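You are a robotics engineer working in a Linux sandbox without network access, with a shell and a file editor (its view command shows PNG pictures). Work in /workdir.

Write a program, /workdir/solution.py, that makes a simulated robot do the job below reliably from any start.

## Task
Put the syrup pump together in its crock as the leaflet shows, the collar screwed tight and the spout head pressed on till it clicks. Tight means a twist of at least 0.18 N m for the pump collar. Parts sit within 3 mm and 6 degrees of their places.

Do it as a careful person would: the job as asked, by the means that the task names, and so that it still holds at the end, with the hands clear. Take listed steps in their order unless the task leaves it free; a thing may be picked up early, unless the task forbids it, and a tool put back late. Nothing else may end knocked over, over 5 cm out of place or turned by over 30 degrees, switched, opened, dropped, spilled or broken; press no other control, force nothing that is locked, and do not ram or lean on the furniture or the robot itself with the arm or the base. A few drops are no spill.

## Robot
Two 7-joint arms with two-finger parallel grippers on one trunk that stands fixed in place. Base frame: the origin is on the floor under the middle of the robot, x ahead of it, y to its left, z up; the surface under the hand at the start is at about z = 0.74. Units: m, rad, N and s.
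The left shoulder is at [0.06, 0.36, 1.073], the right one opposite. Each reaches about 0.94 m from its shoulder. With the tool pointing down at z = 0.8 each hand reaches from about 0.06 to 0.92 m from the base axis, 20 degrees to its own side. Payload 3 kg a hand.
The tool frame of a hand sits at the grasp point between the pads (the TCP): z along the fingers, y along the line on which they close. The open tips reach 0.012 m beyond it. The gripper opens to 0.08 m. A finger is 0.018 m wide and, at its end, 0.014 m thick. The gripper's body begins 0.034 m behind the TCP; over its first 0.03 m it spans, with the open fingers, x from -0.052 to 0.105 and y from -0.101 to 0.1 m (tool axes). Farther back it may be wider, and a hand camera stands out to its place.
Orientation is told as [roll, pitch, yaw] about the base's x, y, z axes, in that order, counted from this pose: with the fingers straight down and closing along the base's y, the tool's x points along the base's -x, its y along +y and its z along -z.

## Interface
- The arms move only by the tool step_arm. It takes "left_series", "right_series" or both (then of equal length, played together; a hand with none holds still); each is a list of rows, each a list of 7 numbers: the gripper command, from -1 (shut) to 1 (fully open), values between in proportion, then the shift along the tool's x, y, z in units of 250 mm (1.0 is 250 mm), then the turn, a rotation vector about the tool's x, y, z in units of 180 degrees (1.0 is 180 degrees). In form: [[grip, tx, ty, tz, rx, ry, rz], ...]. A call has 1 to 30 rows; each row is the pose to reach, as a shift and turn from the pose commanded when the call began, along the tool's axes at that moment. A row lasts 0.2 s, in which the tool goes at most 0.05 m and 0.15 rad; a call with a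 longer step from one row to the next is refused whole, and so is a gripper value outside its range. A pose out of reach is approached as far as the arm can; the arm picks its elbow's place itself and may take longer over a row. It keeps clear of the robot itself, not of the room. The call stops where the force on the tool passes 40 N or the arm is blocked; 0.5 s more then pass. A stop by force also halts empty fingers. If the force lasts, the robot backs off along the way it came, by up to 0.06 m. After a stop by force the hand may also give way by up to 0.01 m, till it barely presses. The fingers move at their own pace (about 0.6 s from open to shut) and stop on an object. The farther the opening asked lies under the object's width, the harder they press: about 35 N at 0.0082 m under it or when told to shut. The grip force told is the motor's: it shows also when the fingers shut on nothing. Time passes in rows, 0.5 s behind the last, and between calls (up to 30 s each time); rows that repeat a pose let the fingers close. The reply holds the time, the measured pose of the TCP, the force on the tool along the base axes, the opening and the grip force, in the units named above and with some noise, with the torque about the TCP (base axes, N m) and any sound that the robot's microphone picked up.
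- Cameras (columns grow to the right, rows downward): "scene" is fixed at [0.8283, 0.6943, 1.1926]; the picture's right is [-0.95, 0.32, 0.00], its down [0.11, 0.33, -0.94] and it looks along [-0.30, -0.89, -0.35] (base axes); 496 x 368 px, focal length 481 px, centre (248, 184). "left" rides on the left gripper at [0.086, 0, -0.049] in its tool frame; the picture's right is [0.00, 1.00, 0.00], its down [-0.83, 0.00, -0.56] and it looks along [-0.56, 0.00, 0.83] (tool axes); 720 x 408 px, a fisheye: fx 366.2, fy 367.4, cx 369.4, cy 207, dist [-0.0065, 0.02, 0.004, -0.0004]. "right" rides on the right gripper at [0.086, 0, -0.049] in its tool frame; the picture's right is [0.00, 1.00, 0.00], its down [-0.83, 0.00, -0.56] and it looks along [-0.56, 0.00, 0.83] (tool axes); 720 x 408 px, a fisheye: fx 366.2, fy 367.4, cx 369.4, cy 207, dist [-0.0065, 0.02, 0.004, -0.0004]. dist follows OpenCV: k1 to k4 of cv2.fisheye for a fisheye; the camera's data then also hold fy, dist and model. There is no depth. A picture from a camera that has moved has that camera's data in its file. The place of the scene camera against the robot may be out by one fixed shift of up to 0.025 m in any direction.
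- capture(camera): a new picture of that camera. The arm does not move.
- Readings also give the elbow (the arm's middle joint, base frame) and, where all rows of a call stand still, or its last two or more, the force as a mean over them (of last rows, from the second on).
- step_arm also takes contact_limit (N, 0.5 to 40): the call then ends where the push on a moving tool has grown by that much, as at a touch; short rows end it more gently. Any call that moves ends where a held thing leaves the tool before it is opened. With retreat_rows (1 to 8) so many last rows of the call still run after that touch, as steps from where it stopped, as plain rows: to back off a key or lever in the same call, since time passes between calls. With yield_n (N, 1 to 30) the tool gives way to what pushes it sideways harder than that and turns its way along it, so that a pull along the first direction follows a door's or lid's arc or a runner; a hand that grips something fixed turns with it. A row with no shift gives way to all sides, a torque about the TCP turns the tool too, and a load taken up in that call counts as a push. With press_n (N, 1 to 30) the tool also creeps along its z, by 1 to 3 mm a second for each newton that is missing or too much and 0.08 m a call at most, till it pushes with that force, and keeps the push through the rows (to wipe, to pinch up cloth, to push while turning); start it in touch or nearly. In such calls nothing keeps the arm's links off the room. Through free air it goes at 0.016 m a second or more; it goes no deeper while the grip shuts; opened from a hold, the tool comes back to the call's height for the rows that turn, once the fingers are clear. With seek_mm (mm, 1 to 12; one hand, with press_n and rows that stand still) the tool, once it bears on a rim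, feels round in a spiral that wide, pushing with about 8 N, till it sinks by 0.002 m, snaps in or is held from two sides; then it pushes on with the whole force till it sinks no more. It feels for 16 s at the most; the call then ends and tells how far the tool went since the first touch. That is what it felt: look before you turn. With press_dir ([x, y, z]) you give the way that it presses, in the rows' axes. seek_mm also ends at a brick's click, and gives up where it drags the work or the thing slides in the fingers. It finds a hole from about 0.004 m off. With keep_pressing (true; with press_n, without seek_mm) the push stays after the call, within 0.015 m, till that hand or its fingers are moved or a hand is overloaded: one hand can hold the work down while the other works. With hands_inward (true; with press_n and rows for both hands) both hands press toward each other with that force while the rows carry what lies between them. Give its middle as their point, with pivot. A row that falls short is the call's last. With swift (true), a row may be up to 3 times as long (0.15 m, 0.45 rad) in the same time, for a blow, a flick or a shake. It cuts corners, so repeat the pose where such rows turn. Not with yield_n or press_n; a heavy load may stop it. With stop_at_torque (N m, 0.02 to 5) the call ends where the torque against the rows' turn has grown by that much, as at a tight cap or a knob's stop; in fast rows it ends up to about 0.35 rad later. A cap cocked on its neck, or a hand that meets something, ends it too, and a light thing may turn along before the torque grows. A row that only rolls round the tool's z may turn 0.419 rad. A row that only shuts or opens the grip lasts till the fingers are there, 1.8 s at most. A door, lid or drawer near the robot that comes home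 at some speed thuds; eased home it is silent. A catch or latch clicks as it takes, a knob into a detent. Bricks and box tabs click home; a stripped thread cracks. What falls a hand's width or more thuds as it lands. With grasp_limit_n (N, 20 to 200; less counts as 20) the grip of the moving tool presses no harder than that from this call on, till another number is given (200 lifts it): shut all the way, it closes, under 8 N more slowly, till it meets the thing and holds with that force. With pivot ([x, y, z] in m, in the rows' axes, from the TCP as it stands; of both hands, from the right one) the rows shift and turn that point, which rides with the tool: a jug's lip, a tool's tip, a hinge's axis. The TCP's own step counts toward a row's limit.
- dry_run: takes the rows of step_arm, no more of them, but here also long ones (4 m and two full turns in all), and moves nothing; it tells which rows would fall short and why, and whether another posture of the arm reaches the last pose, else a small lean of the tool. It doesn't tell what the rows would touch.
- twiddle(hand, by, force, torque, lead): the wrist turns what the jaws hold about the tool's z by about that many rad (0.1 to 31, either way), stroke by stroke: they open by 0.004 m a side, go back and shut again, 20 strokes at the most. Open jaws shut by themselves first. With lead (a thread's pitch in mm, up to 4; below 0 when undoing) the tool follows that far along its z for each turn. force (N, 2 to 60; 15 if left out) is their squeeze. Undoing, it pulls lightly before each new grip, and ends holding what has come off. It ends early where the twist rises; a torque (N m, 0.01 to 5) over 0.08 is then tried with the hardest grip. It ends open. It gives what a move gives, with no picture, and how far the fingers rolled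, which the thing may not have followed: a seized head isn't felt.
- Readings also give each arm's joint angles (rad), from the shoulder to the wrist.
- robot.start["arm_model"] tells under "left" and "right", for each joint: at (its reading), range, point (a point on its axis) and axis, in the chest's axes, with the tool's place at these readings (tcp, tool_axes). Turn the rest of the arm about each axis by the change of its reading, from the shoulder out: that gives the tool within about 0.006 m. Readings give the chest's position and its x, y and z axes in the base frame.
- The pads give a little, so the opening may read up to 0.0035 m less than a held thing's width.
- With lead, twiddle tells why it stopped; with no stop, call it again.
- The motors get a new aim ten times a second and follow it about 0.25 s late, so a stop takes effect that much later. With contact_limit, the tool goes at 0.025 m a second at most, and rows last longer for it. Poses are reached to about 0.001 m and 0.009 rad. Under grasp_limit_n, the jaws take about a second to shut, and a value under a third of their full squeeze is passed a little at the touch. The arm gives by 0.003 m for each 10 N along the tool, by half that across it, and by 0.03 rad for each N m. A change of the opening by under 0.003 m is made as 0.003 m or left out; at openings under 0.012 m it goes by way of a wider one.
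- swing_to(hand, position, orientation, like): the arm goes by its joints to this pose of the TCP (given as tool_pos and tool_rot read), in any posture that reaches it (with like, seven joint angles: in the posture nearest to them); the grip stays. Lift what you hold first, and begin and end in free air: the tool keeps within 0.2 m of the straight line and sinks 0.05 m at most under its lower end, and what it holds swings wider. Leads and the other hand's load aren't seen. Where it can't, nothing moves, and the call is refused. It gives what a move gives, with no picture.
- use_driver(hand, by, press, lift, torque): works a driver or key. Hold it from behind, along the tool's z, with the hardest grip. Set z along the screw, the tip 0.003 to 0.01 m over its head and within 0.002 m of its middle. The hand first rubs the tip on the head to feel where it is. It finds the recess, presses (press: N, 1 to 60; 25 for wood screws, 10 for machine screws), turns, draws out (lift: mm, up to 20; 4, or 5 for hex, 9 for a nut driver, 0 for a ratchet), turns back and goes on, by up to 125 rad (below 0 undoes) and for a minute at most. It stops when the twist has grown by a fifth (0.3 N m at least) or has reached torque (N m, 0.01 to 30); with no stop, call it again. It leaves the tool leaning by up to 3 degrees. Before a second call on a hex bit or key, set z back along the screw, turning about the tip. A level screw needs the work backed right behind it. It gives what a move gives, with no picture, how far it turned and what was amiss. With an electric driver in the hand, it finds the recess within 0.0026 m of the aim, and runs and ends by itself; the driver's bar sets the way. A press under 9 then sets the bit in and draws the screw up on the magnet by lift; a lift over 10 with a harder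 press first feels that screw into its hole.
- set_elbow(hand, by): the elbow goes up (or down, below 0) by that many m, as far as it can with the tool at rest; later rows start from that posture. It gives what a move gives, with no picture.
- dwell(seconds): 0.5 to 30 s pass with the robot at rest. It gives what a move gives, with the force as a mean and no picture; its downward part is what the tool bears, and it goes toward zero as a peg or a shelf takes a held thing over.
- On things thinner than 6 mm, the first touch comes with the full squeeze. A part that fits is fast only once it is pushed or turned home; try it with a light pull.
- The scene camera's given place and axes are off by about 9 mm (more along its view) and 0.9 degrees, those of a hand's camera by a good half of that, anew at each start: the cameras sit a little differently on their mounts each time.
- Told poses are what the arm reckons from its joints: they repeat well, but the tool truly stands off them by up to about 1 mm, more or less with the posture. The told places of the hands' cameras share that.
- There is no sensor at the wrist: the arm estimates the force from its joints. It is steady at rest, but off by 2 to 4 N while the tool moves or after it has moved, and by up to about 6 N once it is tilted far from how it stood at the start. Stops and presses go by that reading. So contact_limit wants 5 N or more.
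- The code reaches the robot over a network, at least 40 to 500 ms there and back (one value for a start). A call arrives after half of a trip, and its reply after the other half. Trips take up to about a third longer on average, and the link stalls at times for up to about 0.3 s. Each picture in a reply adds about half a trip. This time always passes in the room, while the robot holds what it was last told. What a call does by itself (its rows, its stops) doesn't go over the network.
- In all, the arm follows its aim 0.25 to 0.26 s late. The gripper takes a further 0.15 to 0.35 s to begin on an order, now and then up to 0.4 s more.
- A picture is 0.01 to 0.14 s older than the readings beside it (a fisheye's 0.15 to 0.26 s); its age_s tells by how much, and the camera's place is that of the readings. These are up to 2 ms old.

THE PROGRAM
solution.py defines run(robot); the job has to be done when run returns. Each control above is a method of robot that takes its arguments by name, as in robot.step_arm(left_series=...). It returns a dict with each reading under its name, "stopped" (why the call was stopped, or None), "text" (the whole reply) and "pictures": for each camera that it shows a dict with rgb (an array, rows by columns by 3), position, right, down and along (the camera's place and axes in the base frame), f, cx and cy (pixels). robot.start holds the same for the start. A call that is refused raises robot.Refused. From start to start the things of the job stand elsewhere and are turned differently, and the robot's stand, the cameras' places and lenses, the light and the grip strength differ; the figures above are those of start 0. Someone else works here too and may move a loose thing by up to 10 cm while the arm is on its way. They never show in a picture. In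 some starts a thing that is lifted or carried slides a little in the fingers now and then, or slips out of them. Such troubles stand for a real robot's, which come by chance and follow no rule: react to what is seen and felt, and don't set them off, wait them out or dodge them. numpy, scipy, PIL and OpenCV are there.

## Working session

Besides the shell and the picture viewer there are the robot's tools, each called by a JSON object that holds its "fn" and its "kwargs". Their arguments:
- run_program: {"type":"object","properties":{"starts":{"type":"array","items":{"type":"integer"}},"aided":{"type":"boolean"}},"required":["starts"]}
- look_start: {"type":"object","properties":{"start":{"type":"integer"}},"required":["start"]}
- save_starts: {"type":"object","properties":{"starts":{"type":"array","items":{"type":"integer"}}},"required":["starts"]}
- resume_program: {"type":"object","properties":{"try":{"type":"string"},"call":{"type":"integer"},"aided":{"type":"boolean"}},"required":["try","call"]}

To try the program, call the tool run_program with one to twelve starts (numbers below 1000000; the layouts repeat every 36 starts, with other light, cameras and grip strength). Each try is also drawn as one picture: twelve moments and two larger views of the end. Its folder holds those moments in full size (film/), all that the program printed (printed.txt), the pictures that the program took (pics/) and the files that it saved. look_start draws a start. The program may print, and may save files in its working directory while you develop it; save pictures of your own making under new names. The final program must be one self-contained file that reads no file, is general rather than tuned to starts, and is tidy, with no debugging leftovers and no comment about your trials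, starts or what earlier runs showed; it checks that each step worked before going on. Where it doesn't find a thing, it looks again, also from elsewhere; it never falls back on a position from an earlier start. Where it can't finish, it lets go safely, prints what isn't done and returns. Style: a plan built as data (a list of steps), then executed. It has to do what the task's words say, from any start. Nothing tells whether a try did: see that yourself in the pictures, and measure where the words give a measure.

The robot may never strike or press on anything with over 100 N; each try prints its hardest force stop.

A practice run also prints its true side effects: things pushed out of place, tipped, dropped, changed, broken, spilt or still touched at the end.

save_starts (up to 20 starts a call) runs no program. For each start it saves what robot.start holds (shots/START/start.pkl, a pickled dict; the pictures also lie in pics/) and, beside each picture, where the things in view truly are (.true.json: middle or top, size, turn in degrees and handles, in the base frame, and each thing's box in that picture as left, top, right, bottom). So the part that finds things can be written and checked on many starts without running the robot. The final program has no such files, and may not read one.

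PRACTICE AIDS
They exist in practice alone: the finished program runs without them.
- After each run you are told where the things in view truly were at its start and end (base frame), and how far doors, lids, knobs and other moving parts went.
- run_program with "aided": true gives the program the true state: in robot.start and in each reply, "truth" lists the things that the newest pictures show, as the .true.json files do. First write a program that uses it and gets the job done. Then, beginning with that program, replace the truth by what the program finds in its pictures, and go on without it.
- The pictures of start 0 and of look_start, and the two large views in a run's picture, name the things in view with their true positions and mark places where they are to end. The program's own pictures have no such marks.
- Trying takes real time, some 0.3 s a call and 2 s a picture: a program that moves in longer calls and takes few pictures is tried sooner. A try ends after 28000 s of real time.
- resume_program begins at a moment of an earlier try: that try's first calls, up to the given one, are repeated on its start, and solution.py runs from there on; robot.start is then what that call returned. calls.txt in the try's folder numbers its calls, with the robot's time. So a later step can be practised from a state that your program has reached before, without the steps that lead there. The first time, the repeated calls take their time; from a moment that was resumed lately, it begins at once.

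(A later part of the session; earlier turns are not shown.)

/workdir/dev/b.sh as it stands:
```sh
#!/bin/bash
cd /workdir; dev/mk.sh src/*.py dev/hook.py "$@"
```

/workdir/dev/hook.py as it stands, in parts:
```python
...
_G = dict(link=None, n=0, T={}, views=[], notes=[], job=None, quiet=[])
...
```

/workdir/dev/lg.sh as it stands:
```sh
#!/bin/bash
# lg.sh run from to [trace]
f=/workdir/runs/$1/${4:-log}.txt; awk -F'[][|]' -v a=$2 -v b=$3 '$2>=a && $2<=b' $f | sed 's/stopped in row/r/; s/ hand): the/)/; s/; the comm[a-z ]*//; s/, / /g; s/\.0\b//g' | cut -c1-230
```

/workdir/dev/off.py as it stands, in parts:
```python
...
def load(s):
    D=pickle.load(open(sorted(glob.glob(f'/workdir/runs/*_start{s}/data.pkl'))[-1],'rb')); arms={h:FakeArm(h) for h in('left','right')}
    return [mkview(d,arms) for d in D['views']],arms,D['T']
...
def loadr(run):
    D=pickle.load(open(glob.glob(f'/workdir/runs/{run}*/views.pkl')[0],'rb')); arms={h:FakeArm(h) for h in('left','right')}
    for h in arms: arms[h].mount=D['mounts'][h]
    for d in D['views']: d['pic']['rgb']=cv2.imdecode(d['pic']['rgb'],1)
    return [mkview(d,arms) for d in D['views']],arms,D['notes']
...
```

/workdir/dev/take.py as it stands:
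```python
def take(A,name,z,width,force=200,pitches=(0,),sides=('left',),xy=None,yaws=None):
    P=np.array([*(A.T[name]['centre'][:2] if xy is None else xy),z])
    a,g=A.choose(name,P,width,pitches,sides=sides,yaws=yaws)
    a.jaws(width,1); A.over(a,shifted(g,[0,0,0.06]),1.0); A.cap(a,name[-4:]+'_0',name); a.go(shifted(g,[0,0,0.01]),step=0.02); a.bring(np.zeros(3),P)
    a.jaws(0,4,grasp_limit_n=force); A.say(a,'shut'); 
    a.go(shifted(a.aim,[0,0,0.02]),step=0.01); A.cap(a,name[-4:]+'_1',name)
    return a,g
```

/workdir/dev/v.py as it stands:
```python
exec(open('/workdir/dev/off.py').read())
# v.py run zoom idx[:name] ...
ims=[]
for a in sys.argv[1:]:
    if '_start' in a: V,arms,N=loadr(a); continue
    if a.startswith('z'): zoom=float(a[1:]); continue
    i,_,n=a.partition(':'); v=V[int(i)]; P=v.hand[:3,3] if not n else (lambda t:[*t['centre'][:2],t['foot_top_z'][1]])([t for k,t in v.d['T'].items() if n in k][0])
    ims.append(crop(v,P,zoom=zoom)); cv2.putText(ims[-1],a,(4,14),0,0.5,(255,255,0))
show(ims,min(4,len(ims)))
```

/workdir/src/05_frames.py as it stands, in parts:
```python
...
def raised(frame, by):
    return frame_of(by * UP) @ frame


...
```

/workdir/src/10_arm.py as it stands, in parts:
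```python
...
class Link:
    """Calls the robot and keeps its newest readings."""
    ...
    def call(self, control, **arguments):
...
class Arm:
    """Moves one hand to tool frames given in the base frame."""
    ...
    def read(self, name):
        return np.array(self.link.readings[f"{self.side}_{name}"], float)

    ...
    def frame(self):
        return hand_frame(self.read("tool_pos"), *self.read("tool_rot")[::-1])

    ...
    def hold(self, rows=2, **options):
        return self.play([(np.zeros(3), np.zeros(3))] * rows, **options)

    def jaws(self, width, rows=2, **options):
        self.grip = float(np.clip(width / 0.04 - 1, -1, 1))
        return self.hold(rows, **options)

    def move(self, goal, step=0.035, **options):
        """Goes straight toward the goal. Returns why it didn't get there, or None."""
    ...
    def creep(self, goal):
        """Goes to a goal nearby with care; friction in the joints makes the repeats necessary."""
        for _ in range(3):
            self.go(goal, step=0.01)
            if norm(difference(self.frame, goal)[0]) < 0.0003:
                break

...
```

```bash
cd /workdir; python3 dev/slips.py 033 | cut -c1-260; grep -h "left the tool" -B3 -A2 runs/033_start*/trace.txt | cut -c1-260; cat tab.txt | head -8 | cut -c1-300
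```

```text
033_start0 grasps 3 held 36s 1.6m
  slide w0.0396->0.0243 call 130 step_arm  t+1.2 d0.01 z0.78 [ 0.8  0.5 -5.6] tilt 160.0
033_start1 grasps 1 held 0s 0.0m
  slide w0.0396->0.0172 call 132 step_arm  t+1.5 d0.01 z0.78 [-1.   9.5  8.2] tilt 32.0
  slide w0.0396->0.0063 call 133 step_arm  t+2.9 d0.01 z0.78 [0.1 5.  0.9] tilt 36.0
033_start27 grasps 6 held 110s 3.9m
  slide w0.0396->0.0186 call 141 step_arm  t+1.5 d0.01 z0.78 [-1.1 -0.7  2.7] tilt 1.0
033_start3 grasps 10 held 192s 5.8m
  OUT w0.0446 call 211 t+5.8 d0.23 z1.09 -> [0.682 0.317 0.798] 2.0
  slide w0.036->0.0343 call 567 step_arm  t+3.7 d0.02 z0.78 [-1.7 -0.9 16.3] tilt 0.0
  slide w0.036->0.0343 call 579 step_arm contact_limit=6.0 t+19.0 d0.71 z0.95 [-0.1 -0.8 -3.1] tilt 0.0
033_start4 grasps 9 held 222s 6.5m
  slide w0.0397->0.0286 call 136 step_arm  t+1.1 d0.00 z0.77 [-4.7  0.8 -1.1] tilt 4.0
033_start9 grasps 4 held 29s 1.1m
  slide w0.0385->0.0067 call 134 step_arm  t+2.2 d0.01 z0.78 [-0.   0.4  5.4] tilt 1.0
  slide w0.0385->0.0 call 135 step_arm  t+3.4 d0.01 z0.78 [-0.3  0.9  3.3] tilt 0.0
  slide w0.0385->0.0 call 136 step_arm  t+4.6 d0.02 z0.79 [-0.8  0.9 11.3] tilt 0.0
  slide w0.0385->0.0 call 138 step_arm  t+7.9 d0.33 z1.10 [  0.8  -1.9 309.7] tilt 0.0
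  slide w0.039->0.0175 call 216 step_arm  t+4.3 d0.02 z0.79 [1.2 0.7 2.8] tilt 2.0
  OUT w0.039 call 220 t+11.4 d0.74 z0.98 -> [ 0.679 -0.281  0.764] 69.0
  OUT w0.044 call 340 t+3.6 d0.09 z0.95 -> [0.515 0.082 0.802] 19.0
[127|176.1] step_arm 1  r [0.5687, 0.0641, 0.7689] [-0.002, 0.002, 0.917] [-2.1, -1.3, 1.2] 0.058 0.2 Mz 0.22   T [0.568, 0.063, 0.759] 0 -125.0
[128|176.9] step_arm 1  r [0.5687, 0.0631, 0.769] [-0.002, 0.0, 0.914] [-2.0, -0.9, 1.3] 0.058 0.1 Mz 0.18   T [0.568, 0.063, 0.759] 0 -125.0
[129|179.7] step_arm 4 grasp_limit_n=20 r [0.5687, 0.0631, 0.769] [-0.002, 0.0, 0.914] [-2.0, -1.0, 1.4] 0.0396 20.3 Mz 0.18   T [0.569, 0.063, 0.759] 1 -125.0
[130|180.9] step_arm 7  r [0.5686, 0.0634, 0.7754] [-0.002, 0.0, 0.916] [0.6, -1.3, -0.5] 0.0243 0.9 Mz -0.18 stopped in row 5 (right hand): the held thing left the tool;  T [0.568, 0.063, 0.771] 160 -121.0
[131|182.1] step_arm 3  r [0.5687, 0.0635, 0.7753] [-0.002, 0.0, 0.916] [1.5, -0.8, -0.6] 0.0175 19.1 Mz -0.09   T [0.569, 0.063, 0.77] 163 -121.0
[132|183.3] step_arm 3  r [0.5684, 0.0632, 0.789] [-0.002, 0.0, 0.916] [1.0, 0.5, 0.8] 0.0175 19.2 Mz -0.17   T [0.568, 0.063, 0.784] 163 -121.0
--
[129|202.9] step_arm 1  l [0.6046, 0.1162, 0.7689] [0.0, 0.0, 0.916] [-0.3, -0.1, 0.3] 0.0581 0.0 Mz 0.03   T [0.605, 0.117, 0.759] 0 -128.0
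[130|203.8] step_arm 1  l [0.6037, 0.1168, 0.7689] [0.0, 0.0, 0.916] [-1.0, -1.2, 0.6] 0.0581 0.1 Mz 0.07   T [0.605, 0.117, 0.759] 0 -128.0
[131|206.4] step_arm 4 grasp_limit_n=20 l [0.6038, 0.1167, 0.7689] [0.0, 0.0, 0.916] [-0.9, -0.9, 0.5] 0.0396 17.3 Mz 0.07   T [0.604, 0.117, 0.759] 0 -128.0
[132|207.9] step_arm 7  l [0.6037, 0.1162, 0.7761] [-0.002, 0.0, 0.916] [-1.4, -1.0, -1.2] 0.0172 0.1 Mz -0.06 stopped in row 6 (left hand): the held thing left the tool;   T [0.597, 0.123, 0.758] 32 -126.0
[133|209.3] step_arm 3  l [0.6037, 0.1162, 0.776] [0.0, 0.0, 0.916] [-1.6, -1.0, -1.4] 0.0063 24.8 Mz -0.01   T [0.593, 0.126, 0.757] 36 -125.0
[134|210.7] step_arm 3  l [0.6037, 0.1163, 0.7888] [0.0, 0.0, 0.916] [-2.3, 1.8, -0.2] 0.0063 25.0 Mz -0.02   T [0.593, 0.126, 0.77] 36 -125.0
--
[138|188.3] step_arm 1  l [0.677, 0.2156, 0.7701] [0.002, 0.096, 1.312] [-0.7, -2.0, -1.3] 0.058 0.2 Mz 0.08   T [0.676, 0.215, 0.759] 0 -109.0
[139|189.2] step_arm 1  l [0.6772, 0.2146, 0.7689] [0.003, 0.096, 1.311] [-1.1, -2.5, -0.9] 0.058 0.1 Mz 0.15   T [0.676, 0.215, 0.759] 0 -109.0
[140|191.4] step_arm 4 grasp_limit_n=20 l [0.6773, 0.2146, 0.769] [0.002, 0.096, 1.311] [-0.8, -2.4, -1.0] 0.0396 18.4 Mz 0.14   T [0.677, 0.215, 0.759] 0 -109.0
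[141|192.9] step_arm 8  l [0.6764, 0.2151, 0.7768] [-0.002, 0.103, 1.311] [-0.3, -2.2, -2.3] 0.0186 9.7 Mz 0.03 stopped in row 6 (left hand): the held thing left the tool;   T [0.677, 0.216, 0.764] 1 -114.0
[142|194.1] step_arm 3  l [0.6764, 0.2151, 0.7768] [-0.002, 0.103, 1.311] [-0.3, -2.2, -2.5] 0.0179 17.3 Mz 0.01   T [0.677, 0.216, 0.764] 1 -114.0
[143|195.3] step_arm 3  l [0.6769, 0.2153, 0.7898] [-0.002, 0.103, 1.311] [-0.2, -1.8, -2.1] 0.0179 17.5 Mz 0.04   T [0.677, 0.216, 0.777] 1 -114.0
--
[130|185.8] step_arm 1  l [0.6163, 0.1697, 0.7702] [0.0, 0.005, -2.225] [0.1, -1.3, 0.7] 0.0581 0.1 Mz -0.01   T [0.616, 0.169, 0.759] 0 -154.0
[131|186.7] step_arm 1  l [0.6163, 0.1694, 0.7684] [0.0, 0.005, -2.225] [0.4, -1.4, 0.6] 0.0581 0.1 Mz 0.03   T [0.616, 0.169, 0.759] 0 -154.0
[132|188.9] step_arm 4 grasp_limit_n=20 l [0.6162, 0.1694, 0.7684] [0.0, 0.005, -2.225] [0.3, -1.4, 0.7] 0.0396 18.0 Mz 0.02   T [0.616, 0.169, 0.759] 0 -154.0
[133|190.3] step_arm 8  l [0.6168, 0.1693, 0.7746] [-0.005, 0.0, -2.227] [-0.7, -0.6, 1.1] 0.0211 3.0 Mz -0.03 stopped in row 5 (left hand): the held thing left the tool;   T [0.617, 0.169, 0.764] 0 -158.0
[134|192.1] step_arm 3  l [0.617, 0.1693, 0.7746] [-0.005, 0.0, -2.225] [0.1, -0.6, 0.1] 0.0182 14.9 Mz 0.0   T [0.617, 0.169, 0.764] 0 -158.0
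[135|193.4] step_arm 3  l [0.6158, 0.1693, 0.7892] [-0.005, 0.0, -2.225] [1.1, 0.3, -1.8] 0.0182 14.9 Mz -0.13   T [0.616, 0.169, 0.779] 0 -158.0
--
[206|307.8] step_arm 4 grasp_limit_n=40 l [0.6829, 0.3164, 0.8559] [0.002, -0.005, 0.396] [-0.5, -1.9, -0.4] 0.0446 26.9 Mz -0.03   T [0.683, 0.316, 0.796] 1 83.0
[209|310.8] step_arm 4  l [0.6836, 0.3148, 0.8753] [-0.003, 0.007, 0.396] [-1.2, 0.2, -3.1] 0.0446 26.8 Mz 0.02   T [0.683, 0.314, 0.815] 1 83.0
[210|312.0] step_arm 3  l [0.6821, 0.3157, 0.9454] [0.003, -0.004, 0.388] [0.5, -0.7, -1.9] 0.0446 27.0 Mz 0.19   T [0.682, 0.315, 0.886] 1 83.0
[211|313.6] step_arm 5  l [0.6823, 0.3162, 1.0878] [0.002, -0.005, 0.388] [1.7, -0.9, -0.7] 0.0 21.3 Mz -0.08 stopped in row 5 (left hand): the held thing left the tool;  thud T [0.682, 0.317, 0.798] 2 84.0
[212|315.5] step_arm 2  l [0.6822, 0.3162, 1.088] [0.002, -0.005, 0.388] [1.5, -0.8, -0.7] 0.0799 0.1 Mz -0.06   T [0.681, 0.316, 0.796] 0 84.0
[213|316.6] step_arm 2  r [0.3801, -0.5001, 1.1201] [0.003, 0.003, 0.002] [-0.6, 1.3, 1.6] 0.0799 0.0 Mz 0.01   T [0.681, 0.315, 0.796] 0 84.0
--
[133|195.2] step_arm 1  r [0.4894, 0.1158, 0.7693] [0.002, 0.0, 1.307] [-1.4, 0.9, 0.7] 0.0581 0.1 Mz 0.02   T [0.489, 0.115, 0.759] 0 -79.0
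[134|196.2] step_arm 1  r [0.4889, 0.1146, 0.7691] [0.002, 0.0, 1.307] [-1.2, 1.8, 0.6] 0.0581 0.1 Mz -0.06   T [0.489, 0.115, 0.759] 0 -79.0
[135|198.5] step_arm 4 grasp_limit_n=20 r [0.489, 0.1148, 0.7691] [-0.009, -0.007, 1.307] [-2.3, 0.7, -0.2] 0.0397 19.4 Mz -0.07   T [0.49, 0.114, 0.759] 1 -79.0
[136|199.6] step_arm 7  r [0.4887, 0.1151, 0.774] [0.002, -0.002, 1.308] [-2.1, 0.4, 0.0] 0.0286 0.0 Mz -0.06 stopped in row 4 (right hand): the held thing left the tool;  T [0.49, 0.119, 0.765] 4 -53.0
[137|200.9] step_arm 3  r [0.4887, 0.1151, 0.7743] [0.002, -0.002, 1.309] [-2.3, 0.1, 0.0] 0.0178 18.4 Mz -0.06   T [0.49, 0.119, 0.764] 1 -53.0
[138|202.2] step_arm 3  r [0.4888, 0.1154, 0.7884] [0.002, 0.0, 1.309] [-1.7, 0.4, -1.3] 0.0178 18.1 Mz 0.0   T [0.49, 0.119, 0.778] 1 -53.0
--
[131|177.1] step_arm 1  r [0.5968, 0.0999, 0.7694] [-0.002, -0.002, -2.883] [0.1, -2.2, 0.5] 0.058 0.0 Mz 0.18   T [0.596, 0.1, 0.759] 0 -150.0
[132|177.9] step_arm 1  r [0.5967, 0.0999, 0.7694] [-0.002, -0.002, -2.883] [0.1, -2.1, 0.6] 0.058 0.0 Mz 0.18   T [0.596, 0.1, 0.759] 0 -150.0
[133|180.5] step_arm 4 grasp_limit_n=20 r [0.5967, 0.0999, 0.7695] [-0.002, -0.002, -2.883] [0.1, -2.1, 0.5] 0.0385 18.0 Mz 0.18   T [0.596, 0.1, 0.759] 0 -150.0
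[134|182.7] step_arm 7  r [0.5955, 0.0994, 0.7779] [0.004, 0.004, -2.875] [-0.5, -1.0, -0.2] 0.0067 0.0 Mz 0.02 stopped in row 7 (right hand): the held thing left the tool;  T [0.595, 0.099, 0.762] 1 -148.0
[135|183.9] step_arm 3  r [0.5955, 0.0993, 0.7782] [0.004, 0.004, -2.875] [-0.2, -0.7, 0.5] 0.0 1.1 Mz -0.07   T [0.595, 0.098, 0.759] 0 -148.0
[136|185.1] step_arm 3  r [0.5961, 0.1003, 0.7895] [0.0, 0.0, -2.88] [-0.1, -0.2, 0.8] 0.0 1.2 Mz -0.04   T [0.595, 0.098, 0.759] 0 -148.0
--
[217|289.3] step_arm 2  r [0.5958, 0.0983, 0.8588] [0.002, -0.004, 0.916] [0.2, -0.6, 1.2] 0.0175 18.0 Mz 0.06   T [0.595, 0.097, 0.847] 2 -143.0
[218|291.3] step_arm 7  r [0.5968, 0.0988, 1.1003] [0.002, -0.004, 0.916] [0.7, 0.5, 0.9] 0.0175 18.0 Mz -0.05   T [0.596, 0.098, 1.089] 2 -143.0
[219|293.8] swing_to 0  r [0.4266, -0.1318, 1.1003] [0.004, 0.0, 0.255] [0.2, -0.2, 0.3] 0.0175 18.0 Mz 0.16   T [0.425, -0.132, 1.089] 2 179.0
[220|295.4] step_arm 10  r [0.4253, -0.1316, 0.9811] [0.004, 0.005, 0.257] [-0.4, 1.1, 0.2] 0.0 0.1 Mz 0.12 stopped in row 4 (right hand): the held thing left the tool; thud T [0.679, -0.281, 0.764] 69 180.0
[221|296.4] step_arm 2  l [0.3801, 0.4997, 1.1199] [-0.004, 0.0, 0.0] [2.6, -0.3, -2.1] 0.08 0.0 Mz 0.06   T [0.786, -0.174, 0.745] 6 60.0
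[222|297.7] step_arm 4  r [0.4246, -0.1319, 1.1007] [0.004, 0.004, 0.257] [0.0, -0.8, -0.2] 0.0 0.0 Mz 0.22   T [0.786, -0.173, 0.743] 0 60.0
--
[335|443.7] step_arm 1  r [0.5021, 0.0651, 0.8555] [-0.004, 0.006, 2.1] [0.7, 0.8, -0.5] 0.0663 0.0 Mz 0.03   T [0.502, 0.065, 0.796] 0 113.0
[336|445.5] step_arm 4 grasp_limit_n=40 r [0.5023, 0.0652, 0.8558] [-0.004, 0.006, 2.098] [0.7, 1.3, -1.4] 0.044 38.3 Mz 0.02   T [0.502, 0.065, 0.796] 0 113.0
[339|448.1] step_arm 4  r [0.5019, 0.065, 0.8754] [0.002, -0.002, 2.098] [0.4, 0.6, -2.4] 0.044 38.2 Mz -0.02   T [0.501, 0.065, 0.816] 1 113.0
[340|449.1] step_arm 3  r [0.5025, 0.0648, 0.9462] [-0.004, -0.004, 2.089] [-0.1, -0.8, 0.0] 0.034 0.0 Mz 0.07 stopped in row 3 (right hand): the held thing left the tool;  T [0.515, 0.082, 0.802] 19 108.0
[341|450.1] step_arm 2  l [0.3797, 0.5001, 1.1204] [-0.002, 0.0, 0.003] [1.9, 0.5, -2.0] 0.08 0.0 Mz 0.01   T [0.547, 0.131, 0.759] 86 143.0
[342|451.6] step_arm 5  r [0.5015, 0.0642, 1.0998] [0.0, -0.003, 2.089] [1.2, 0.5, -0.9] 0.0 28.1 Mz 0.12   T [0.547, 0.131, 0.759] 86 143.0
== card holder
7 [0.44, 0.565, 0.751] [0.068, 0.072, 0.022] -90.0 0 [0.74, 0.762] 
11 [0.49, 0.415, 0.751] [0.068, 0.072, 0.022] -90.0 0 [0.74, 0.762] 
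15 [0.852, 0.442, 0.751] [0.068, 0.072, 0.022] -135.0 0 [0.74, 0.762] 
17 [0.44, 0.465, 0.751] [0.068, 0.072, 0.022] -90.0 0 [0.74, 0.762] 
22 [0.852, 0.371, 0.751] [0.068, 0.072, 0.022] -135.0 0 [0.74, 0.762] 
26 [0.852, 0.371, 0.751] [0.068, 0.072, 0.022] -135.0 0 [0.74, 0.762] 
== drying block
```

View /workdir/start0/pics/000_scene.png

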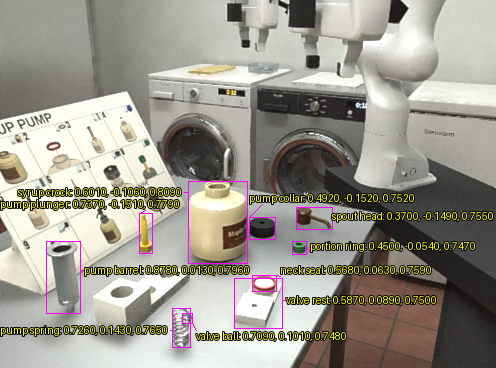

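```bash
cd /workdir; dev/lg.sh 033_start4 120 160; cat dev/aid.py | head -60; ls runs | awk -F_ '{print $1}' | uniq -c | tr '\n' ' '; grep -l "valve rest" -r runs/033_start4/*.txt | head -3
```

```text
[124|178|v26] confirm neck seal 0.9456 [0.4893 0.116 0.756] || T [0.489 0.115 0.759] tilt 0 yaw -79 z [0.756 0.762] err [0.3 1 0]
[127|186|v27] confirm neck seal 0.8683 [0.4891 0.1157 0.756] || T [0.489 0.115 0.759] tilt 0 yaw -79 z [0.756 0.762] err [0.1 0.7 0]
[135|198|v27] shut neck seal 0.0397 19.4
[136|200|v27]   stop step_arm r 4 (right) held thing left the toolNone [0.4887 0.1151 0.774] [-2.1 0.4 0] 0.0286
[138|202|v27] lifted neck seal 0.0178
[149|221|v28] confirm neck seal 0.936 [0.4463 -0.1415 0.74] || T [0.446 -0.142 0.743] tilt 0 yaw -61 z [0.74 0.746] err [0.3 0.5 0]
[149|221|v28] grasp neck seal right 0.5169 0
[155|232|v29] confirm neck seal 0.9488 [0.4467 -0.1415 0.74] || T [0.446 -0.142 0.743] tilt 0 yaw -61 z [0.74 0.746] err [0.7 0.5 0]
[158|240|v30] confirm neck seal 0.9212 [0.4461 -0.1419 0.74] || T [0.446 -0.142 0.743] tilt 0 yaw -61 z [0.74 0.746] err [0.1 0.1 0]
# ================================================================ dev: aided stand-in
import pickle
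np.set_printoptions(precision=4,suppress=True,linewidth=200)
CAMP=np.array([0.086,0,-0.049]); CAMA=np.array([-0.5627,0,0.8267])
PROF={'syrup crock':[(0.056,0),(0.056,0.105),(0.024,0.122),(0.024,0.145),(0,0.145)],'neck seal':[(0.0205,0),(0.0205,0.006),(0,0.006)],
'pump barrel':[(0.016,0),(0.016,0.108),(0.0225,0.109),(0.0225,0.112),(0,0.112)],'valve ball':[(0.008,0),(0.008,0.016),(0,0.016)],'pump spring':[(0.012,0),(0.012,0.05),(0,0.05)],
'pump plunger':[(0.0125,0),(0.0125,0.011),(0.006,0.012),(0.006,0.079),(0,0.079)],'pump collar':[(0.0275,0),(0.0275,0.024),(0,0.024)],'portion ring':[(0.013,0),(0.013,0.015),(0,0.015)]}
class Aid:
    def __init__(s,robot):
        s.link=Link(robot); s.T={}; s.note(robot.start)
        if robot.start.get('clock',0)>0: s.link.call('dwell',seconds=0.5)
        s.arms={h:Arm(s.link,h) for h in('left','right')}
    def note(s,r):
        for t in r.get('truth',[]): s.T[t['name']]=t
    def say(s,a,tag=''):
        L=s.link.readings; h=a.side
        extra=[l[:150] for l in L['text'].split('\n') if not l.startswith(('left','right','clock','chest','taken'))]
        print(f"[{L['clock']:.0f}] {tag} p={L[h+'_tool_pos']} F={L[h+'_wrist_force']} Mz={L[h+'_moment'][2]} w={L[h+'_opening']} g={L[h+'_gripper_force']}",*extra)
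    def cap(s,a,name,*names):
        h=a.side; r=s.link.call('capture',camera=h); p=r['pictures'][h]; L=s.link.readings; s.note(r)
        pickle.dump(dict(pic=p,hand=h,pos=L.get(h+'_tool_pos'),rot=L.get(h+'_tool_rot'),w=L.get(h+'_opening'),q=L.get(h+'_joint angles'),truth=r.get('truth')),open(name+'.pkl','wb'))
        cv2.imwrite(name+'.png',p['rgb'][...,::-1])
        for t in r.get('truth',[]):
            if any(n in t['name'] for n in names): print('   T',name,t['name'],t['centre'],'tilt',t['tilt'],'yaw',t['yaw'],t['foot_top_z'])
    def cloud(s,skip):
        P=[]
        for n,t in s.T.items():
            if n==skip: continue
            foot=np.array([*t['centre'][:2],t['foot_top_z'][0]])
            if n in PROF and t['tilt']<10: P.append(lathe_points(PROF[n])+foot); continue
            sx,sy,sz=t['size']; g=np.stack(np.meshgrid(np.linspace(-sx/2,sx/2,int(sx/.01)+2),np.linspace(-sy/2,sy/2,int(sy/.01)+2)),-1).reshape(-1,2)
            z=np.full(len(g),sz)
            if 'leaflet' in n: z=sz*np.clip((g[:,1]+sy/2)/0.13,0,1)
            if 'valve rest' in n: z=np.where(g[:,0]>0,0.005,0.015)
            P.append(foot+Rotation.from_euler('z',t['yaw'],degrees=True).apply(np.column_stack([g,z])))
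        return np.vstack(P)
    def choose(s,name,point,width,pitches=(0,),yaws=None,sides=('left','right')):
        pts=s.cloud(name); pts=pts[np.linalg.norm(pts[:,:2]-point[:2],axis=1)<0.35]; best=None
        for h in sides:
            a=s.arms[h]; y0=nominal_yaw(a.shoulder,point)
            for pitch in pitches:
                for yaw in (y0+np.arange(-3.4,3.5,0.2) if yaws is None else yaws):
                    pose=pose_of(point,pitch,yaw)
                    if not in_reach(a,pose,0.01): continue
                    c=clearance(a,pose,width,pts)
                    sc=min(c,0.02)-0.02*abs(pitch)-0.002*abs(yaw-y0)-0.01*np.linalg.norm(point[:2]-a.shoulder[:2])
                    if best is None or sc>best[0]: best=(sc,c,a,pose)
        print('choose',name,best[2].side,best[3],'clear',round(best[1],4)); return best[2],best[3]
    def park(s,a):
        p=pose_of([0.38,0.5 if a.side=='left' else -0.5,1.12]); up=a.aim.copy(); up[2]=max(up[2],1.05)
        if np.linalg.norm(a.aim[:3]-p[:3])>0.02: a.go(up,p)
    def other(s,a): return s.arms['left' if a.side=='right' else 'right']
    def over(s,a,pose,z=1.05):
        up=a.aim.copy(); up[2]=max(up[2],z); ov=pose.copy(); ov[2]=max(z,ov[2]); return a.go(up,ov,pose)
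    def watch(s,a,target,dist,az,el):
        pose=pose_of([0,0,0],el-0.973,az); R=axes_of(pose); pose[:3]=np.array(target)-dist*(R@CAMA)-R@CAMP; s.over(a,pose)
      1 002       1 004       1 005       1 006       1 007       1 008       1 009       1 010       1 011       1 012       2 013       1 014       1 015       1 016       1 017       1 018       1 019       1 020       1 021       2 022      12 023       3 024       1 025       1 026       1 027       1 028       1 029       1 030       2 032       6 033 
```

```bash
cd /workdir; python3 dev/v.py 033_start4 z3.5 26:seal 27:seal 033_start9 26:seal 27:seal; python3 - <<'E'
import pickle
exec(open('/workdir/dev/off.py').read())
V,a,N=loadr('033_start4')
for k,t in V[27].d['T'].items():
    if k in('valve rest','neck seal','drying block'): print(t)
E
```

```text
{'name': 'neck seal', 'centre': [0.489, 0.115, 0.759], 'size': [0.041, 0.041, 0.006], 'yaw': -79.0, 'tilt': 0, 'foot_top_z': [0.756, 0.762]}
{'name': 'drying block', 'centre': [0.57, 0.205, 0.765], 'size': [0.17, 0.06, 0.05], 'yaw': -90.0, 'tilt': 0, 'foot_top_z': [0.74, 0.79]}
{'name': 'valve rest', 'centre': [0.483, 0.146, 0.75], 'size': [0.12, 0.05, 0.021], 'yaw': -79.0, 'tilt': 0, 'foot_top_z': [0.74, 0.761]}
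```

View /workdir/pics/a.png

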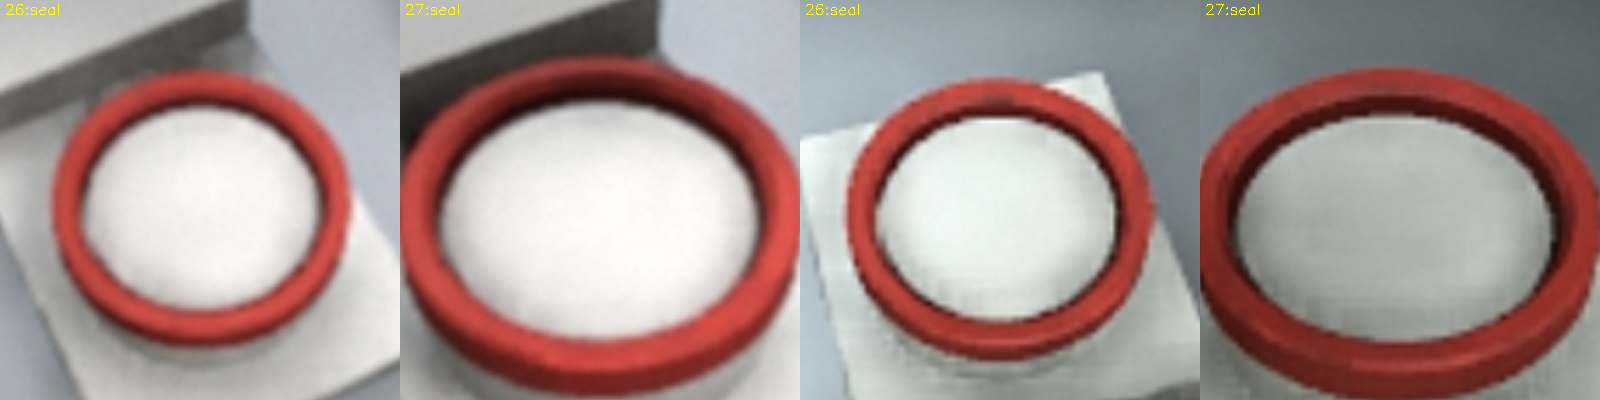

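```bash
cd /workdir; cat dev/mk.sh; mkdir -p old; mv dev/aid.py dev/base*.py dev/c[12].py dev/e[0-9].py dev/take.py old/ 2>/dev/null
cat > dev/x1.py <<'E'
def run(robot):
    link = Link(robot); _G['link'] = link
    link.readings['arm_model'] = _pk.load(open('/workdir/shots/4/start.pkl', 'rb'))['arm_model']
    arm = Arm(link, 'right'); arm.grip = 0.058 / 0.04 - 1
    def say(tag):
        t = _G['T']['neck seal']; print(tag, arm.frame[2, 3], 'w', arm.opening, 'g', arm.read('gripper_force'), 'F', arm.read('wrist_force'), t['centre'], t['tilt'], t['size'], str(link.readings['stopped'])[:50])
    home = arm.frame
    for deeper, width in ((0.005, 0.038), (0.005, 0.035), (0.005, 0.031)):
        g = raised(home, -deeper)
        arm.creep(g); say('down')
        arm.jaws(width, 5, grasp_limit_n=20); say('shut')
        arm.move(raised(g, 0.008), step=0.002); say('up8')
        arm.move(raised(g, 0.016), step=0.002); say('up16')
        arm.move(raised(g, 0.06), step=0.01); arm.hold(3); say('up60')
        link.call('dwell', seconds=0.5); cv2.imwrite(f'w{width}.png', link.call('capture', camera='right')['pictures']['right']['rgb'][..., ::-1])
        arm.move(raised(g, 0.012), step=0.01); arm.creep(raised(g, 0.012))
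        arm.move(raised(g, 0.006), step=0.002); arm.jaws(0.058, 4); say('back')
        arm.move(home)
E
dev/b.sh dev/x1.py
```

```text
#!/bin/bash
cd /workdir; python3 - "$@" <<'P'
import sys
open('solution.py','w').write('\n\n'.join(open(f).read() for f in sys.argv[1:]))
P
python3 -m py_compile solution.py
```

{"fn": "resume_program", "kwargs": {"try": "runs/033_start4", "call": 134, "aided": true}}

```text
start 4: the program ran to its end; ended at 264 s after 49 calls; force stops 0; side effects: none; picture: runs/034_start4/film.png
truly, at the start (base frame, m): neck seal middle [0.489, 0.115, 0.759], turned -79.0 degrees; pump barrel middle [0.47, 0.351, 0.796], turned 50.0 degrees; valve ball middle [0.524, -0.119, 0.748], turned -144.0 degrees; pump spring middle [0.581, -0.089, 0.765], turned 151.0 degrees; pump plunger middle [0.411, 0.086, 0.779], turned -30.0 degrees; portion ring middle [0.451, -0.214, 0.747], turned -31.0 degrees; pump collar middle [0.428, 0.009, 0.752], turned -13.0 degrees; spout head middle [0.544, -0.242, 0.755], turned -88.0 degrees; drying block middle [0.57, 0.205, 0.765], turned -90.0 degrees; valve rest middle [0.483, 0.146, 0.75], turned -79.0 degrees; syrup crock middle [0.55, 0.0, 0.809], turned -90.0 degrees; hopper seal middle [0.508, 0.516, 0.747], turned -90.0 degrees; teal muesli card middle [0.412, 0.515, 0.771], turned -90.0 degrees; syrup pump leaflet middle [0.854, 0.028, 0.873], turned -83.0 degrees; hopper lid middle [0.626, 0.558, 0.754], turned -90.0 degrees; orange granola card middle [0.368, 0.515, 0.771], turned -90.0 degrees
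truly, at the end (base frame, m): neck seal middle [0.494, 0.116, 0.758], turned -65.0 degrees; pump barrel middle [0.47, 0.351, 0.796], turned 50.0 degrees; valve ball middle [0.524, -0.119, 0.748], turned -144.0 degrees; pump spring middle [0.581, -0.089, 0.765], turned 151.0 degrees; pump plunger middle [0.411, 0.086, 0.779], turned -30.0 degrees; portion ring middle [0.451, -0.214, 0.747], turned -31.0 degrees; pump collar middle [0.428, 0.009, 0.752], turned -13.0 degrees; spout head middle [0.544, -0.242, 0.755], turned -88.0 degrees; valve rest middle [0.481, 0.148, 0.75], turned -80.0 degrees; syrup crock middle [0.55, 0.0, 0.809], turned -90.0 degrees; drying block middle [0.57, 0.205, 0.765], turned -90.0 degrees; orange granola card middle [0.368, 0.515, 0.771], turned -90.0 degrees; teal muesli card middle [0.412, 0.515, 0.771], turned -90.0 degrees; card holder middle [0.39, 0.515, 0.751], turned -90.0 degrees; syrup pump leaflet middle [0.854, 0.028, 0.873], turned -83.0 degrees; wheel housing middle [0.508, 0.608, 0.77], turned -90.0 degrees
down 0.7644 w 0.0581 g 0.0 F [-2.3  1.1 -0.5] [0.489, 0.115, 0.759] 0 [0.041, 0.041, 0.006] None
shut 0.7645 w 0.04 g 11.4 F [-2.2  0.1  0.7] [0.489, 0.115, 0.759] 0 [0.041, 0.041, 0.006] None
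up8 0.7708 w 0.0367 g 0.7 F [-1.3  0.7 -0.5] [0.49, 0.115, 0.763] 5 [0.041, 0.041, 0.006] stopped in row 4 (right hand): the held thing left
up16 0.7801 w 0.0389 g 0.0 F [-1.9 -0.7  0.3] [0.489, 0.116, 0.759] 0 [0.041, 0.041, 0.006] None
up60 0.8242 w 0.0389 g 0.1 F [-2.6 -0.1 -1.6] [0.489, 0.116, 0.759] 0 [0.041, 0.041, 0.006] None
back 0.7743 w 0.0581 g 0.0 F [-2.   1.   0.7] [0.488, 0.116, 0.759] 0 [0.041, 0.041, 0.006] None
down 0.7646 w 0.0581 g 0.1 F [-3.4 -0.7  1.5] [0.488, 0.116, 0.759] 0 [0.041, 0.041, 0.006] None
shut 0.7646 w 0.04 g 18.4 F [-3.2 -0.8  1.5] [0.49, 0.116, 0.759] 0 [0.041, 0.041, 0.006] None
up8 0.7714 w 0.0346 g 0.7 F [-2.9  1.  -1. ] [0.49, 0.117, 0.762] 7 [0.041, 0.041, 0.006] stopped in row 4 (right hand): the held thing left
[23|225|v0] MOVED neck seal [0.49, 0.117, 0.762] [0.495, 0.117, 0.758] 34
up16 0.7762 w 0.0254 g 0.1 F [-3.5 -0.1 -0.5] [0.495, 0.117, 0.758] 34 [0.041, 0.041, 0.006] stopped in row 3 (right hand): the held thing left
up60 0.8242 w 0.0348 g 0.0 F [-2.4 -0.9 -0.6] [0.494, 0.117, 0.758] 29 [0.041, 0.041, 0.006] None
back 0.7722 w 0.0581 g 0.0 F [-2.3  0.3  0. ] [0.494, 0.117, 0.758] 29 [0.041, 0.041, 0.006] None
down 0.7639 w 0.0581 g 0.1 F [-1.8 -0.4  0.1] [0.494, 0.117, 0.758] 29 [0.041, 0.041, 0.006] None
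shut 0.764 w 0.0427 g 17.1 F [-0.6  1.  -1.2] [0.494, 0.117, 0.76] 33 [0.041, 0.041, 0.006] None
[37|248|v1] MOVED neck seal [0.494, 0.117, 0.76] [0.494, 0.116, 0.767] 34
[37|248|v1] MOVED valve rest [0.481, 0.148, 0.751] [0.481, 0.148, 0.758] 0
up8 0.771 w 0.0424 g 18.4 F [-1.4  1.8  0. ] [0.494, 0.116, 0.767] 34 [0.041, 0.041, 0.006] None
[38|250|v1] MOVED valve rest [0.481, 0.148, 0.758] [0.481, 0.148, 0.767] 0
up16 0.7804 w 0.0421 g 18.0 F [-0.7  1.  -1. ] [0.493, 0.116, 0.777] 35 [0.041, 0.041, 0.006] None
up60 0.8238 w 0.0421 g 18.3 F [-2.9  0.7 -1.5] [0.494, 0.117, 0.82] 34 [0.041, 0.041, 0.006] None
[47|261|v2] MOVED neck seal [0.493, 0.116, 0.771] [0.494, 0.117, 0.766] 33
[47|261|v2] MOVED valve rest [0.481, 0.148, 0.76] [0.481, 0.148, 0.755] 4
[48|263|v2] MOVED neck seal [0.494, 0.117, 0.766] [0.494, 0.116, 0.758] 29
[48|263|v2] MOVED valve rest [0.481, 0.148, 0.755] [0.481, 0.148, 0.75] 0
back 0.7702 w 0.0578 g 0.0 F [-0.5  0.3  0.6] [0.494, 0.116, 0.758] 29 [0.041, 0.041, 0.006] None
```

```bash
cd /workdir; cat > dev/x1.py <<'E'
def run(robot):
    link = Link(robot); _G['link'] = link
    link.readings['arm_model'] = _pk.load(open('/workdir/shots/4/start.pkl', 'rb'))['arm_model']
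    arm = Arm(link, 'right'); arm.grip = 0.058 / 0.04 - 1
    def say(tag):
        t = _G['T']['neck seal']; print(tag, arm.frame[2, 3], 'w', arm.opening, 'g', arm.read('gripper_force'), 'Fz', arm.read('wrist_force')[2], t['centre'], t['tilt'], t['foot_top_z'], _G['T']['valve rest']['centre'], str(link.readings['stopped'])[:10])
    home = arm.frame
    g = raised(home, -0.001)
    arm.creep(g); say('down')
    arm.jaws(0, 5, grasp_limit_n=20); say('shut')
    for k in range(1, 11):
        arm.move(raised(g, 0.0008 * k), step=0.0004); say(f'up{k}')
        if arm.opening < 0.035: break
    arm.hold(3); say('hold')
    arm.move(raised(g, 0.04), step=0.01); arm.hold(3); say('up40')
    link.call('dwell', seconds=0.5); cv2.imwrite(f'w.png', link.call('capture', camera='right')['pictures']['right']['rgb'][..., ::-1])
    for w in (0.02, 0.024, 0.028, 0.032, 0.036):
        arm.jaws(w, 4); say(f'w{w}')
E
dev/b.sh dev/x1.py
```

```text
(no output)
```

{"fn": "resume_program", "kwargs": {"try": "runs/033_start4", "call": 134, "aided": true}}

```text
start 4: the program ran to its end; ended at 219 s after 16 calls; force stops 0; side effects: none; picture: runs/035_start4/film.png
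truly, at the start (base frame, m): neck seal middle [0.489, 0.115, 0.759], turned -79.0 degrees; pump barrel middle [0.47, 0.351, 0.796], turned 50.0 degrees; valve ball middle [0.524, -0.119, 0.748], turned -144.0 degrees; pump spring middle [0.581, -0.089, 0.765], turned 151.0 degrees; pump plunger middle [0.411, 0.086, 0.779], turned -30.0 degrees; portion ring middle [0.451, -0.214, 0.747], turned -31.0 degrees; pump collar middle [0.428, 0.009, 0.752], turned -13.0 degrees; spout head middle [0.544, -0.242, 0.755], turned -88.0 degrees; drying block middle [0.57, 0.205, 0.765], turned -90.0 degrees; valve rest middle [0.483, 0.146, 0.75], turned -79.0 degrees; syrup crock middle [0.55, 0.0, 0.809], turned -90.0 degrees; hopper seal middle [0.508, 0.516, 0.747], turned -90.0 degrees; teal muesli card middle [0.412, 0.515, 0.771], turned -90.0 degrees; syrup pump leaflet middle [0.854, 0.028, 0.873], turned -83.0 degrees; hopper lid middle [0.626, 0.558, 0.754], turned -90.0 degrees; orange granola card middle [0.368, 0.515, 0.771], turned -90.0 degrees
truly, at the end (base frame, m): neck seal middle [0.534, 0.156, 0.756], turned -20.0 degrees; pump barrel middle [0.47, 0.351, 0.796], turned 50.0 degrees; valve ball middle [0.524, -0.119, 0.748], turned -144.0 degrees; pump spring middle [0.581, -0.089, 0.765], turned 151.0 degrees; pump plunger middle [0.411, 0.086, 0.779], turned -30.0 degrees; portion ring middle [0.451, -0.214, 0.747], turned -31.0 degrees; pump collar middle [0.428, 0.009, 0.752], turned -13.0 degrees; spout head middle [0.544, -0.242, 0.755], turned -88.0 degrees; valve rest middle [0.479, 0.141, 0.75], turned -67.0 degrees; syrup crock middle [0.55, 0.0, 0.809], turned -90.0 degrees; drying block middle [0.57, 0.205, 0.765], turned -90.0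 degrees; orange granola card middle [0.368, 0.515, 0.771], turned -90.0 degrees; teal muesli card middle [0.412, 0.515, 0.771], turned -90.0 degrees; syrup pump leaflet middle [0.854, 0.028, 0.873], turned -83.0 degrees; card holder middle [0.39, 0.515, 0.751], turned -90.0 degrees; wheel housing middle [0.508, 0.608, 0.77], turned -90.0 degrees
down 0.7672 w 0.0581 g 0.1 Fz 0.5 [0.489, 0.115, 0.759] 0 [0.756, 0.762] [0.483, 0.146, 0.75] None
shut 0.7673 w 0.04 g 18.4 Fz 0.6 [0.49, 0.115, 0.759] 0 [0.756, 0.762] [0.483, 0.146, 0.75] None
up1 0.7685 w 0.04 g 17.3 Fz -1.7 [0.489, 0.114, 0.76] 1 [0.757, 0.763] [0.483, 0.146, 0.75] None
up2 0.7702 w 0.0297 g 18.6 Fz -0.4 [0.49, 0.116, 0.764] 0 [0.761, 0.767] [0.483, 0.147, 0.751] None
hold 0.7702 w 0.0297 g 18.9 Fz -0.1 [0.49, 0.116, 0.764] 0 [0.761, 0.767] [0.483, 0.147, 0.751] None
up40 0.8081 w 0.0297 g 19.1 Fz -1.2 [0.49, 0.117, 0.801] 11 [0.793, 0.809] [0.482, 0.145, 0.782] None
w0.02 0.8081 w 0.0297 g 18.3 Fz -1.4 [0.49, 0.117, 0.801] 12 [0.793, 0.809] [0.482, 0.144, 0.782] None
w0.024 0.8081 w 0.0297 g 18.8 Fz -1.2 [0.49, 0.117, 0.801] 12 [0.793, 0.809] [0.482, 0.144, 0.782] None
w0.028 0.8081 w 0.0297 g 18.9 Fz -1.3 [0.49, 0.118, 0.801] 12 [0.793, 0.809] [0.482, 0.144, 0.782] None
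w0.032 0.8083 w 0.0324 g 0.1 Fz -0.4 [0.534, 0.156, 0.756] 135 [0.736, 0.776] [0.479, 0.141, 0.75] None
w0.036 0.8082 w 0.0365 g 0.0 Fz -0.4 [0.534, 0.156, 0.756] 135 [0.736, 0.776] [0.479, 0.141, 0.75] None
```

```bash
cd /workdir; cat > dev/x1.py <<'E'
def run(robot):
    link = Link(robot); _G['link'] = link
    link.readings['arm_model'] = _pk.load(open('/workdir/shots/4/start.pkl', 'rb'))['arm_model']
    arm = min((Arm(link, s) for s in ('left', 'right')), key=lambda a: a.frame[2, 3]); arm.grip = 0.058 / 0.04 - 1
    arm.hold(1); rng = np.random.default_rng(1)
    def st():
        t = _G['T']['neck seal']; return f"(tip{(arm.frame[2, 3] - 0.768) * 1e3:.1f} w{arm.opening * 1e3:.0f} z{(t['centre'][2] - 0.759) * 1e3:.0f} t{t['tilt']} r{(_G['T']['valve rest']['centre'][2] - 0.75) * 1e3:.0f})"
    home = arm.frame
    global note
    note = lambda *a, **k: None
    for tips in (-0.5, -1.5, 0.5, -0.5, -1.5, 0.5, -0.5, -1.5, 0.5):
        t = _G['T']['neck seal']
        if t['tilt'] > 3 or t['centre'][2] > 0.7605: print('not seated', t); break
        g = home.copy(); g[:3, 3] = [*(t['centre'][:2] + rng.uniform(-0.0005, 0.0005, 2)), 0.768]
        arm.creep(raised(g, 0.012)); arm.creep(raised(g, tips / 1e3)); s = f'{tips}: '
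        arm.jaws(0, 4, grasp_limit_n=20); s += st()
        for k in np.arange(0.002, 0.0065, 0.001):
            arm.move(raised(g, tips / 1e3 + k), step=0.0007)
            if arm.opening < 0.033: break
        s += ' pop' + st()
        if arm.opening > 0.024:
            arm.jaws(0.034, 3); s += ' ease' + st()
            arm.creep(raised(g, 0.006)); s += ' up' + st()
            arm.jaws(0, 4)
        arm.move(raised(g, 0.02), step=0.005); s += ' end' + st()
        print(s)
        t = _G['T']['neck seal']; g[:2, 3] += np.array(_G['T']['valve rest']['centre'][:2]) + Rotation.from_euler('z', _G['T']['valve rest']['yaw'], degrees=True).apply([0.032, 0, 0])[:2] - t['centre'][:2]
        arm.creep(raised(g, 0.02 - (t['centre'][2] - 0.7645))); arm.jaws(0.03, 3); arm.jaws(0.058, 4)
E
dev/b.sh dev/x1.py
```

```text
(no output)
```

{"fn": "resume_program", "kwargs": {"try": "runs/033_start4", "call": 134, "aided": true}}

```text
start 4: the program ran to its end; ended at 241 s after 36 calls; force stops 0; side effects: none; picture: runs/036_start4/film.png
truly, at the start (base frame, m): neck seal middle [0.489, 0.115, 0.759], turned -79.0 degrees; pump barrel middle [0.47, 0.351, 0.796], turned 50.0 degrees; valve ball middle [0.524, -0.119, 0.748], turned -144.0 degrees; pump spring middle [0.581, -0.089, 0.765], turned 151.0 degrees; pump plunger middle [0.411, 0.086, 0.779], turned -30.0 degrees; portion ring middle [0.451, -0.214, 0.747], turned -31.0 degrees; pump collar middle [0.428, 0.009, 0.752], turned -13.0 degrees; spout head middle [0.544, -0.242, 0.755], turned -88.0 degrees; drying block middle [0.57, 0.205, 0.765], turned -90.0 degrees; valve rest middle [0.483, 0.146, 0.75], turned -79.0 degrees; syrup crock middle [0.55, 0.0, 0.809], turned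 -90.0 degrees; hopper seal middle [0.508, 0.516, 0.747], turned -90.0 degrees; teal muesli card middle [0.412, 0.515, 0.771], turned -90.0 degrees; syrup pump leaflet middle [0.854, 0.028, 0.873], turned -83.0 degrees; hopper lid middle [0.626, 0.558, 0.754], turned -90.0 degrees; orange granola card middle [0.368, 0.515, 0.771], turned -90.0 degrees
truly, at the end (base frame, m): neck seal middle [0.488, 0.109, 0.758], turned -90.0 degrees; pump barrel middle [0.47, 0.351, 0.796], turned 50.0 degrees; valve ball middle [0.524, -0.119, 0.748], turned -144.0 degrees; pump spring middle [0.581, -0.089, 0.765], turned 151.0 degrees; pump plunger middle [0.411, 0.086, 0.779], turned -30.0 degrees; portion ring middle [0.451, -0.214, 0.747], turned -31.0 degrees; pump collar middle [0.428, 0.009, 0.752], turned -13.0 degrees; spout head middle [0.544, -0.242, 0.755], turned -88.0 degrees; valve rest middle [0.485, 0.148, 0.75], turned -84.0 degrees; drying block middle [0.57, 0.205, 0.765], turned -90.0 degrees; syrup crock middle [0.55, 0.0, 0.809], turned -90.0 degrees; orange granola card middle [0.368, 0.515, 0.771], turned -90.0 degrees; teal muesli card middle [0.412, 0.515, 0.771], turned -90.0 degrees; card holder middle [0.39, 0.515, 0.751], turned -90.0 degrees; syrup pump leaflet middle [0.854, 0.028, 0.873], turned -83.0 degrees; wheel housing middle [0.508, 0.608, 0.77], turned -90.0 degrees
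-0.5: (tip0.2 w40 z0 t0 r0) pop(tip5.2 w20 z5 t0 r0) end(tip18.5 w18 z19 t0 r0)
-1.5: (tip-1.9 w40 z0 t0 r1) pop(tip1.3 w30 z5 t2 r1) ease(tip1.3 w34 z4 t9 r0) up(tip5.8 w34 z4 t10 r0) end(tip20.2 w15 z2 t19 r0)
not seated {'name': 'neck seal', 'centre': [0.488, 0.109, 0.758], 'size': [0.041, 0.041, 0.006], 'yaw': -90.0, 'tilt': 29, 'foot_top_z': [0.746, 0.771]}
```

```bash
cd /workdir; ls runs/036_start4 runs/036_start4/film | head -40; python3 - <<'E'
import cv2,glob
a=cv2.imread('/workdir/runs/035_start4/w.png'); b=cv2.imread('/workdir/runs/034_start4/w0.031.png'); c=cv2.imread('/workdir/runs/034_start4/w0.035.png')
import numpy as np
cv2.imwrite('/workdir/pics/a.png',np.hstack([cv2.resize(x[::-1,::-1][0:260,220:480],None,fx=2,fy=2,interpolation=cv2.INTER_CUBIC) for x in (a,b,c)]))
E
```

```text
runs/036_start4:
calls.txt
film
film.png
printed.txt
solution.py
trace.txt

runs/036_start4/film:
00_195s.png
01_195s.png
02_206s.png
03_206s.png
04_206s.png
05_218s.png
06_218s.png
07_230s.png
08_230s.png
09_230s.png
10_241s.png
11_241s.png
```

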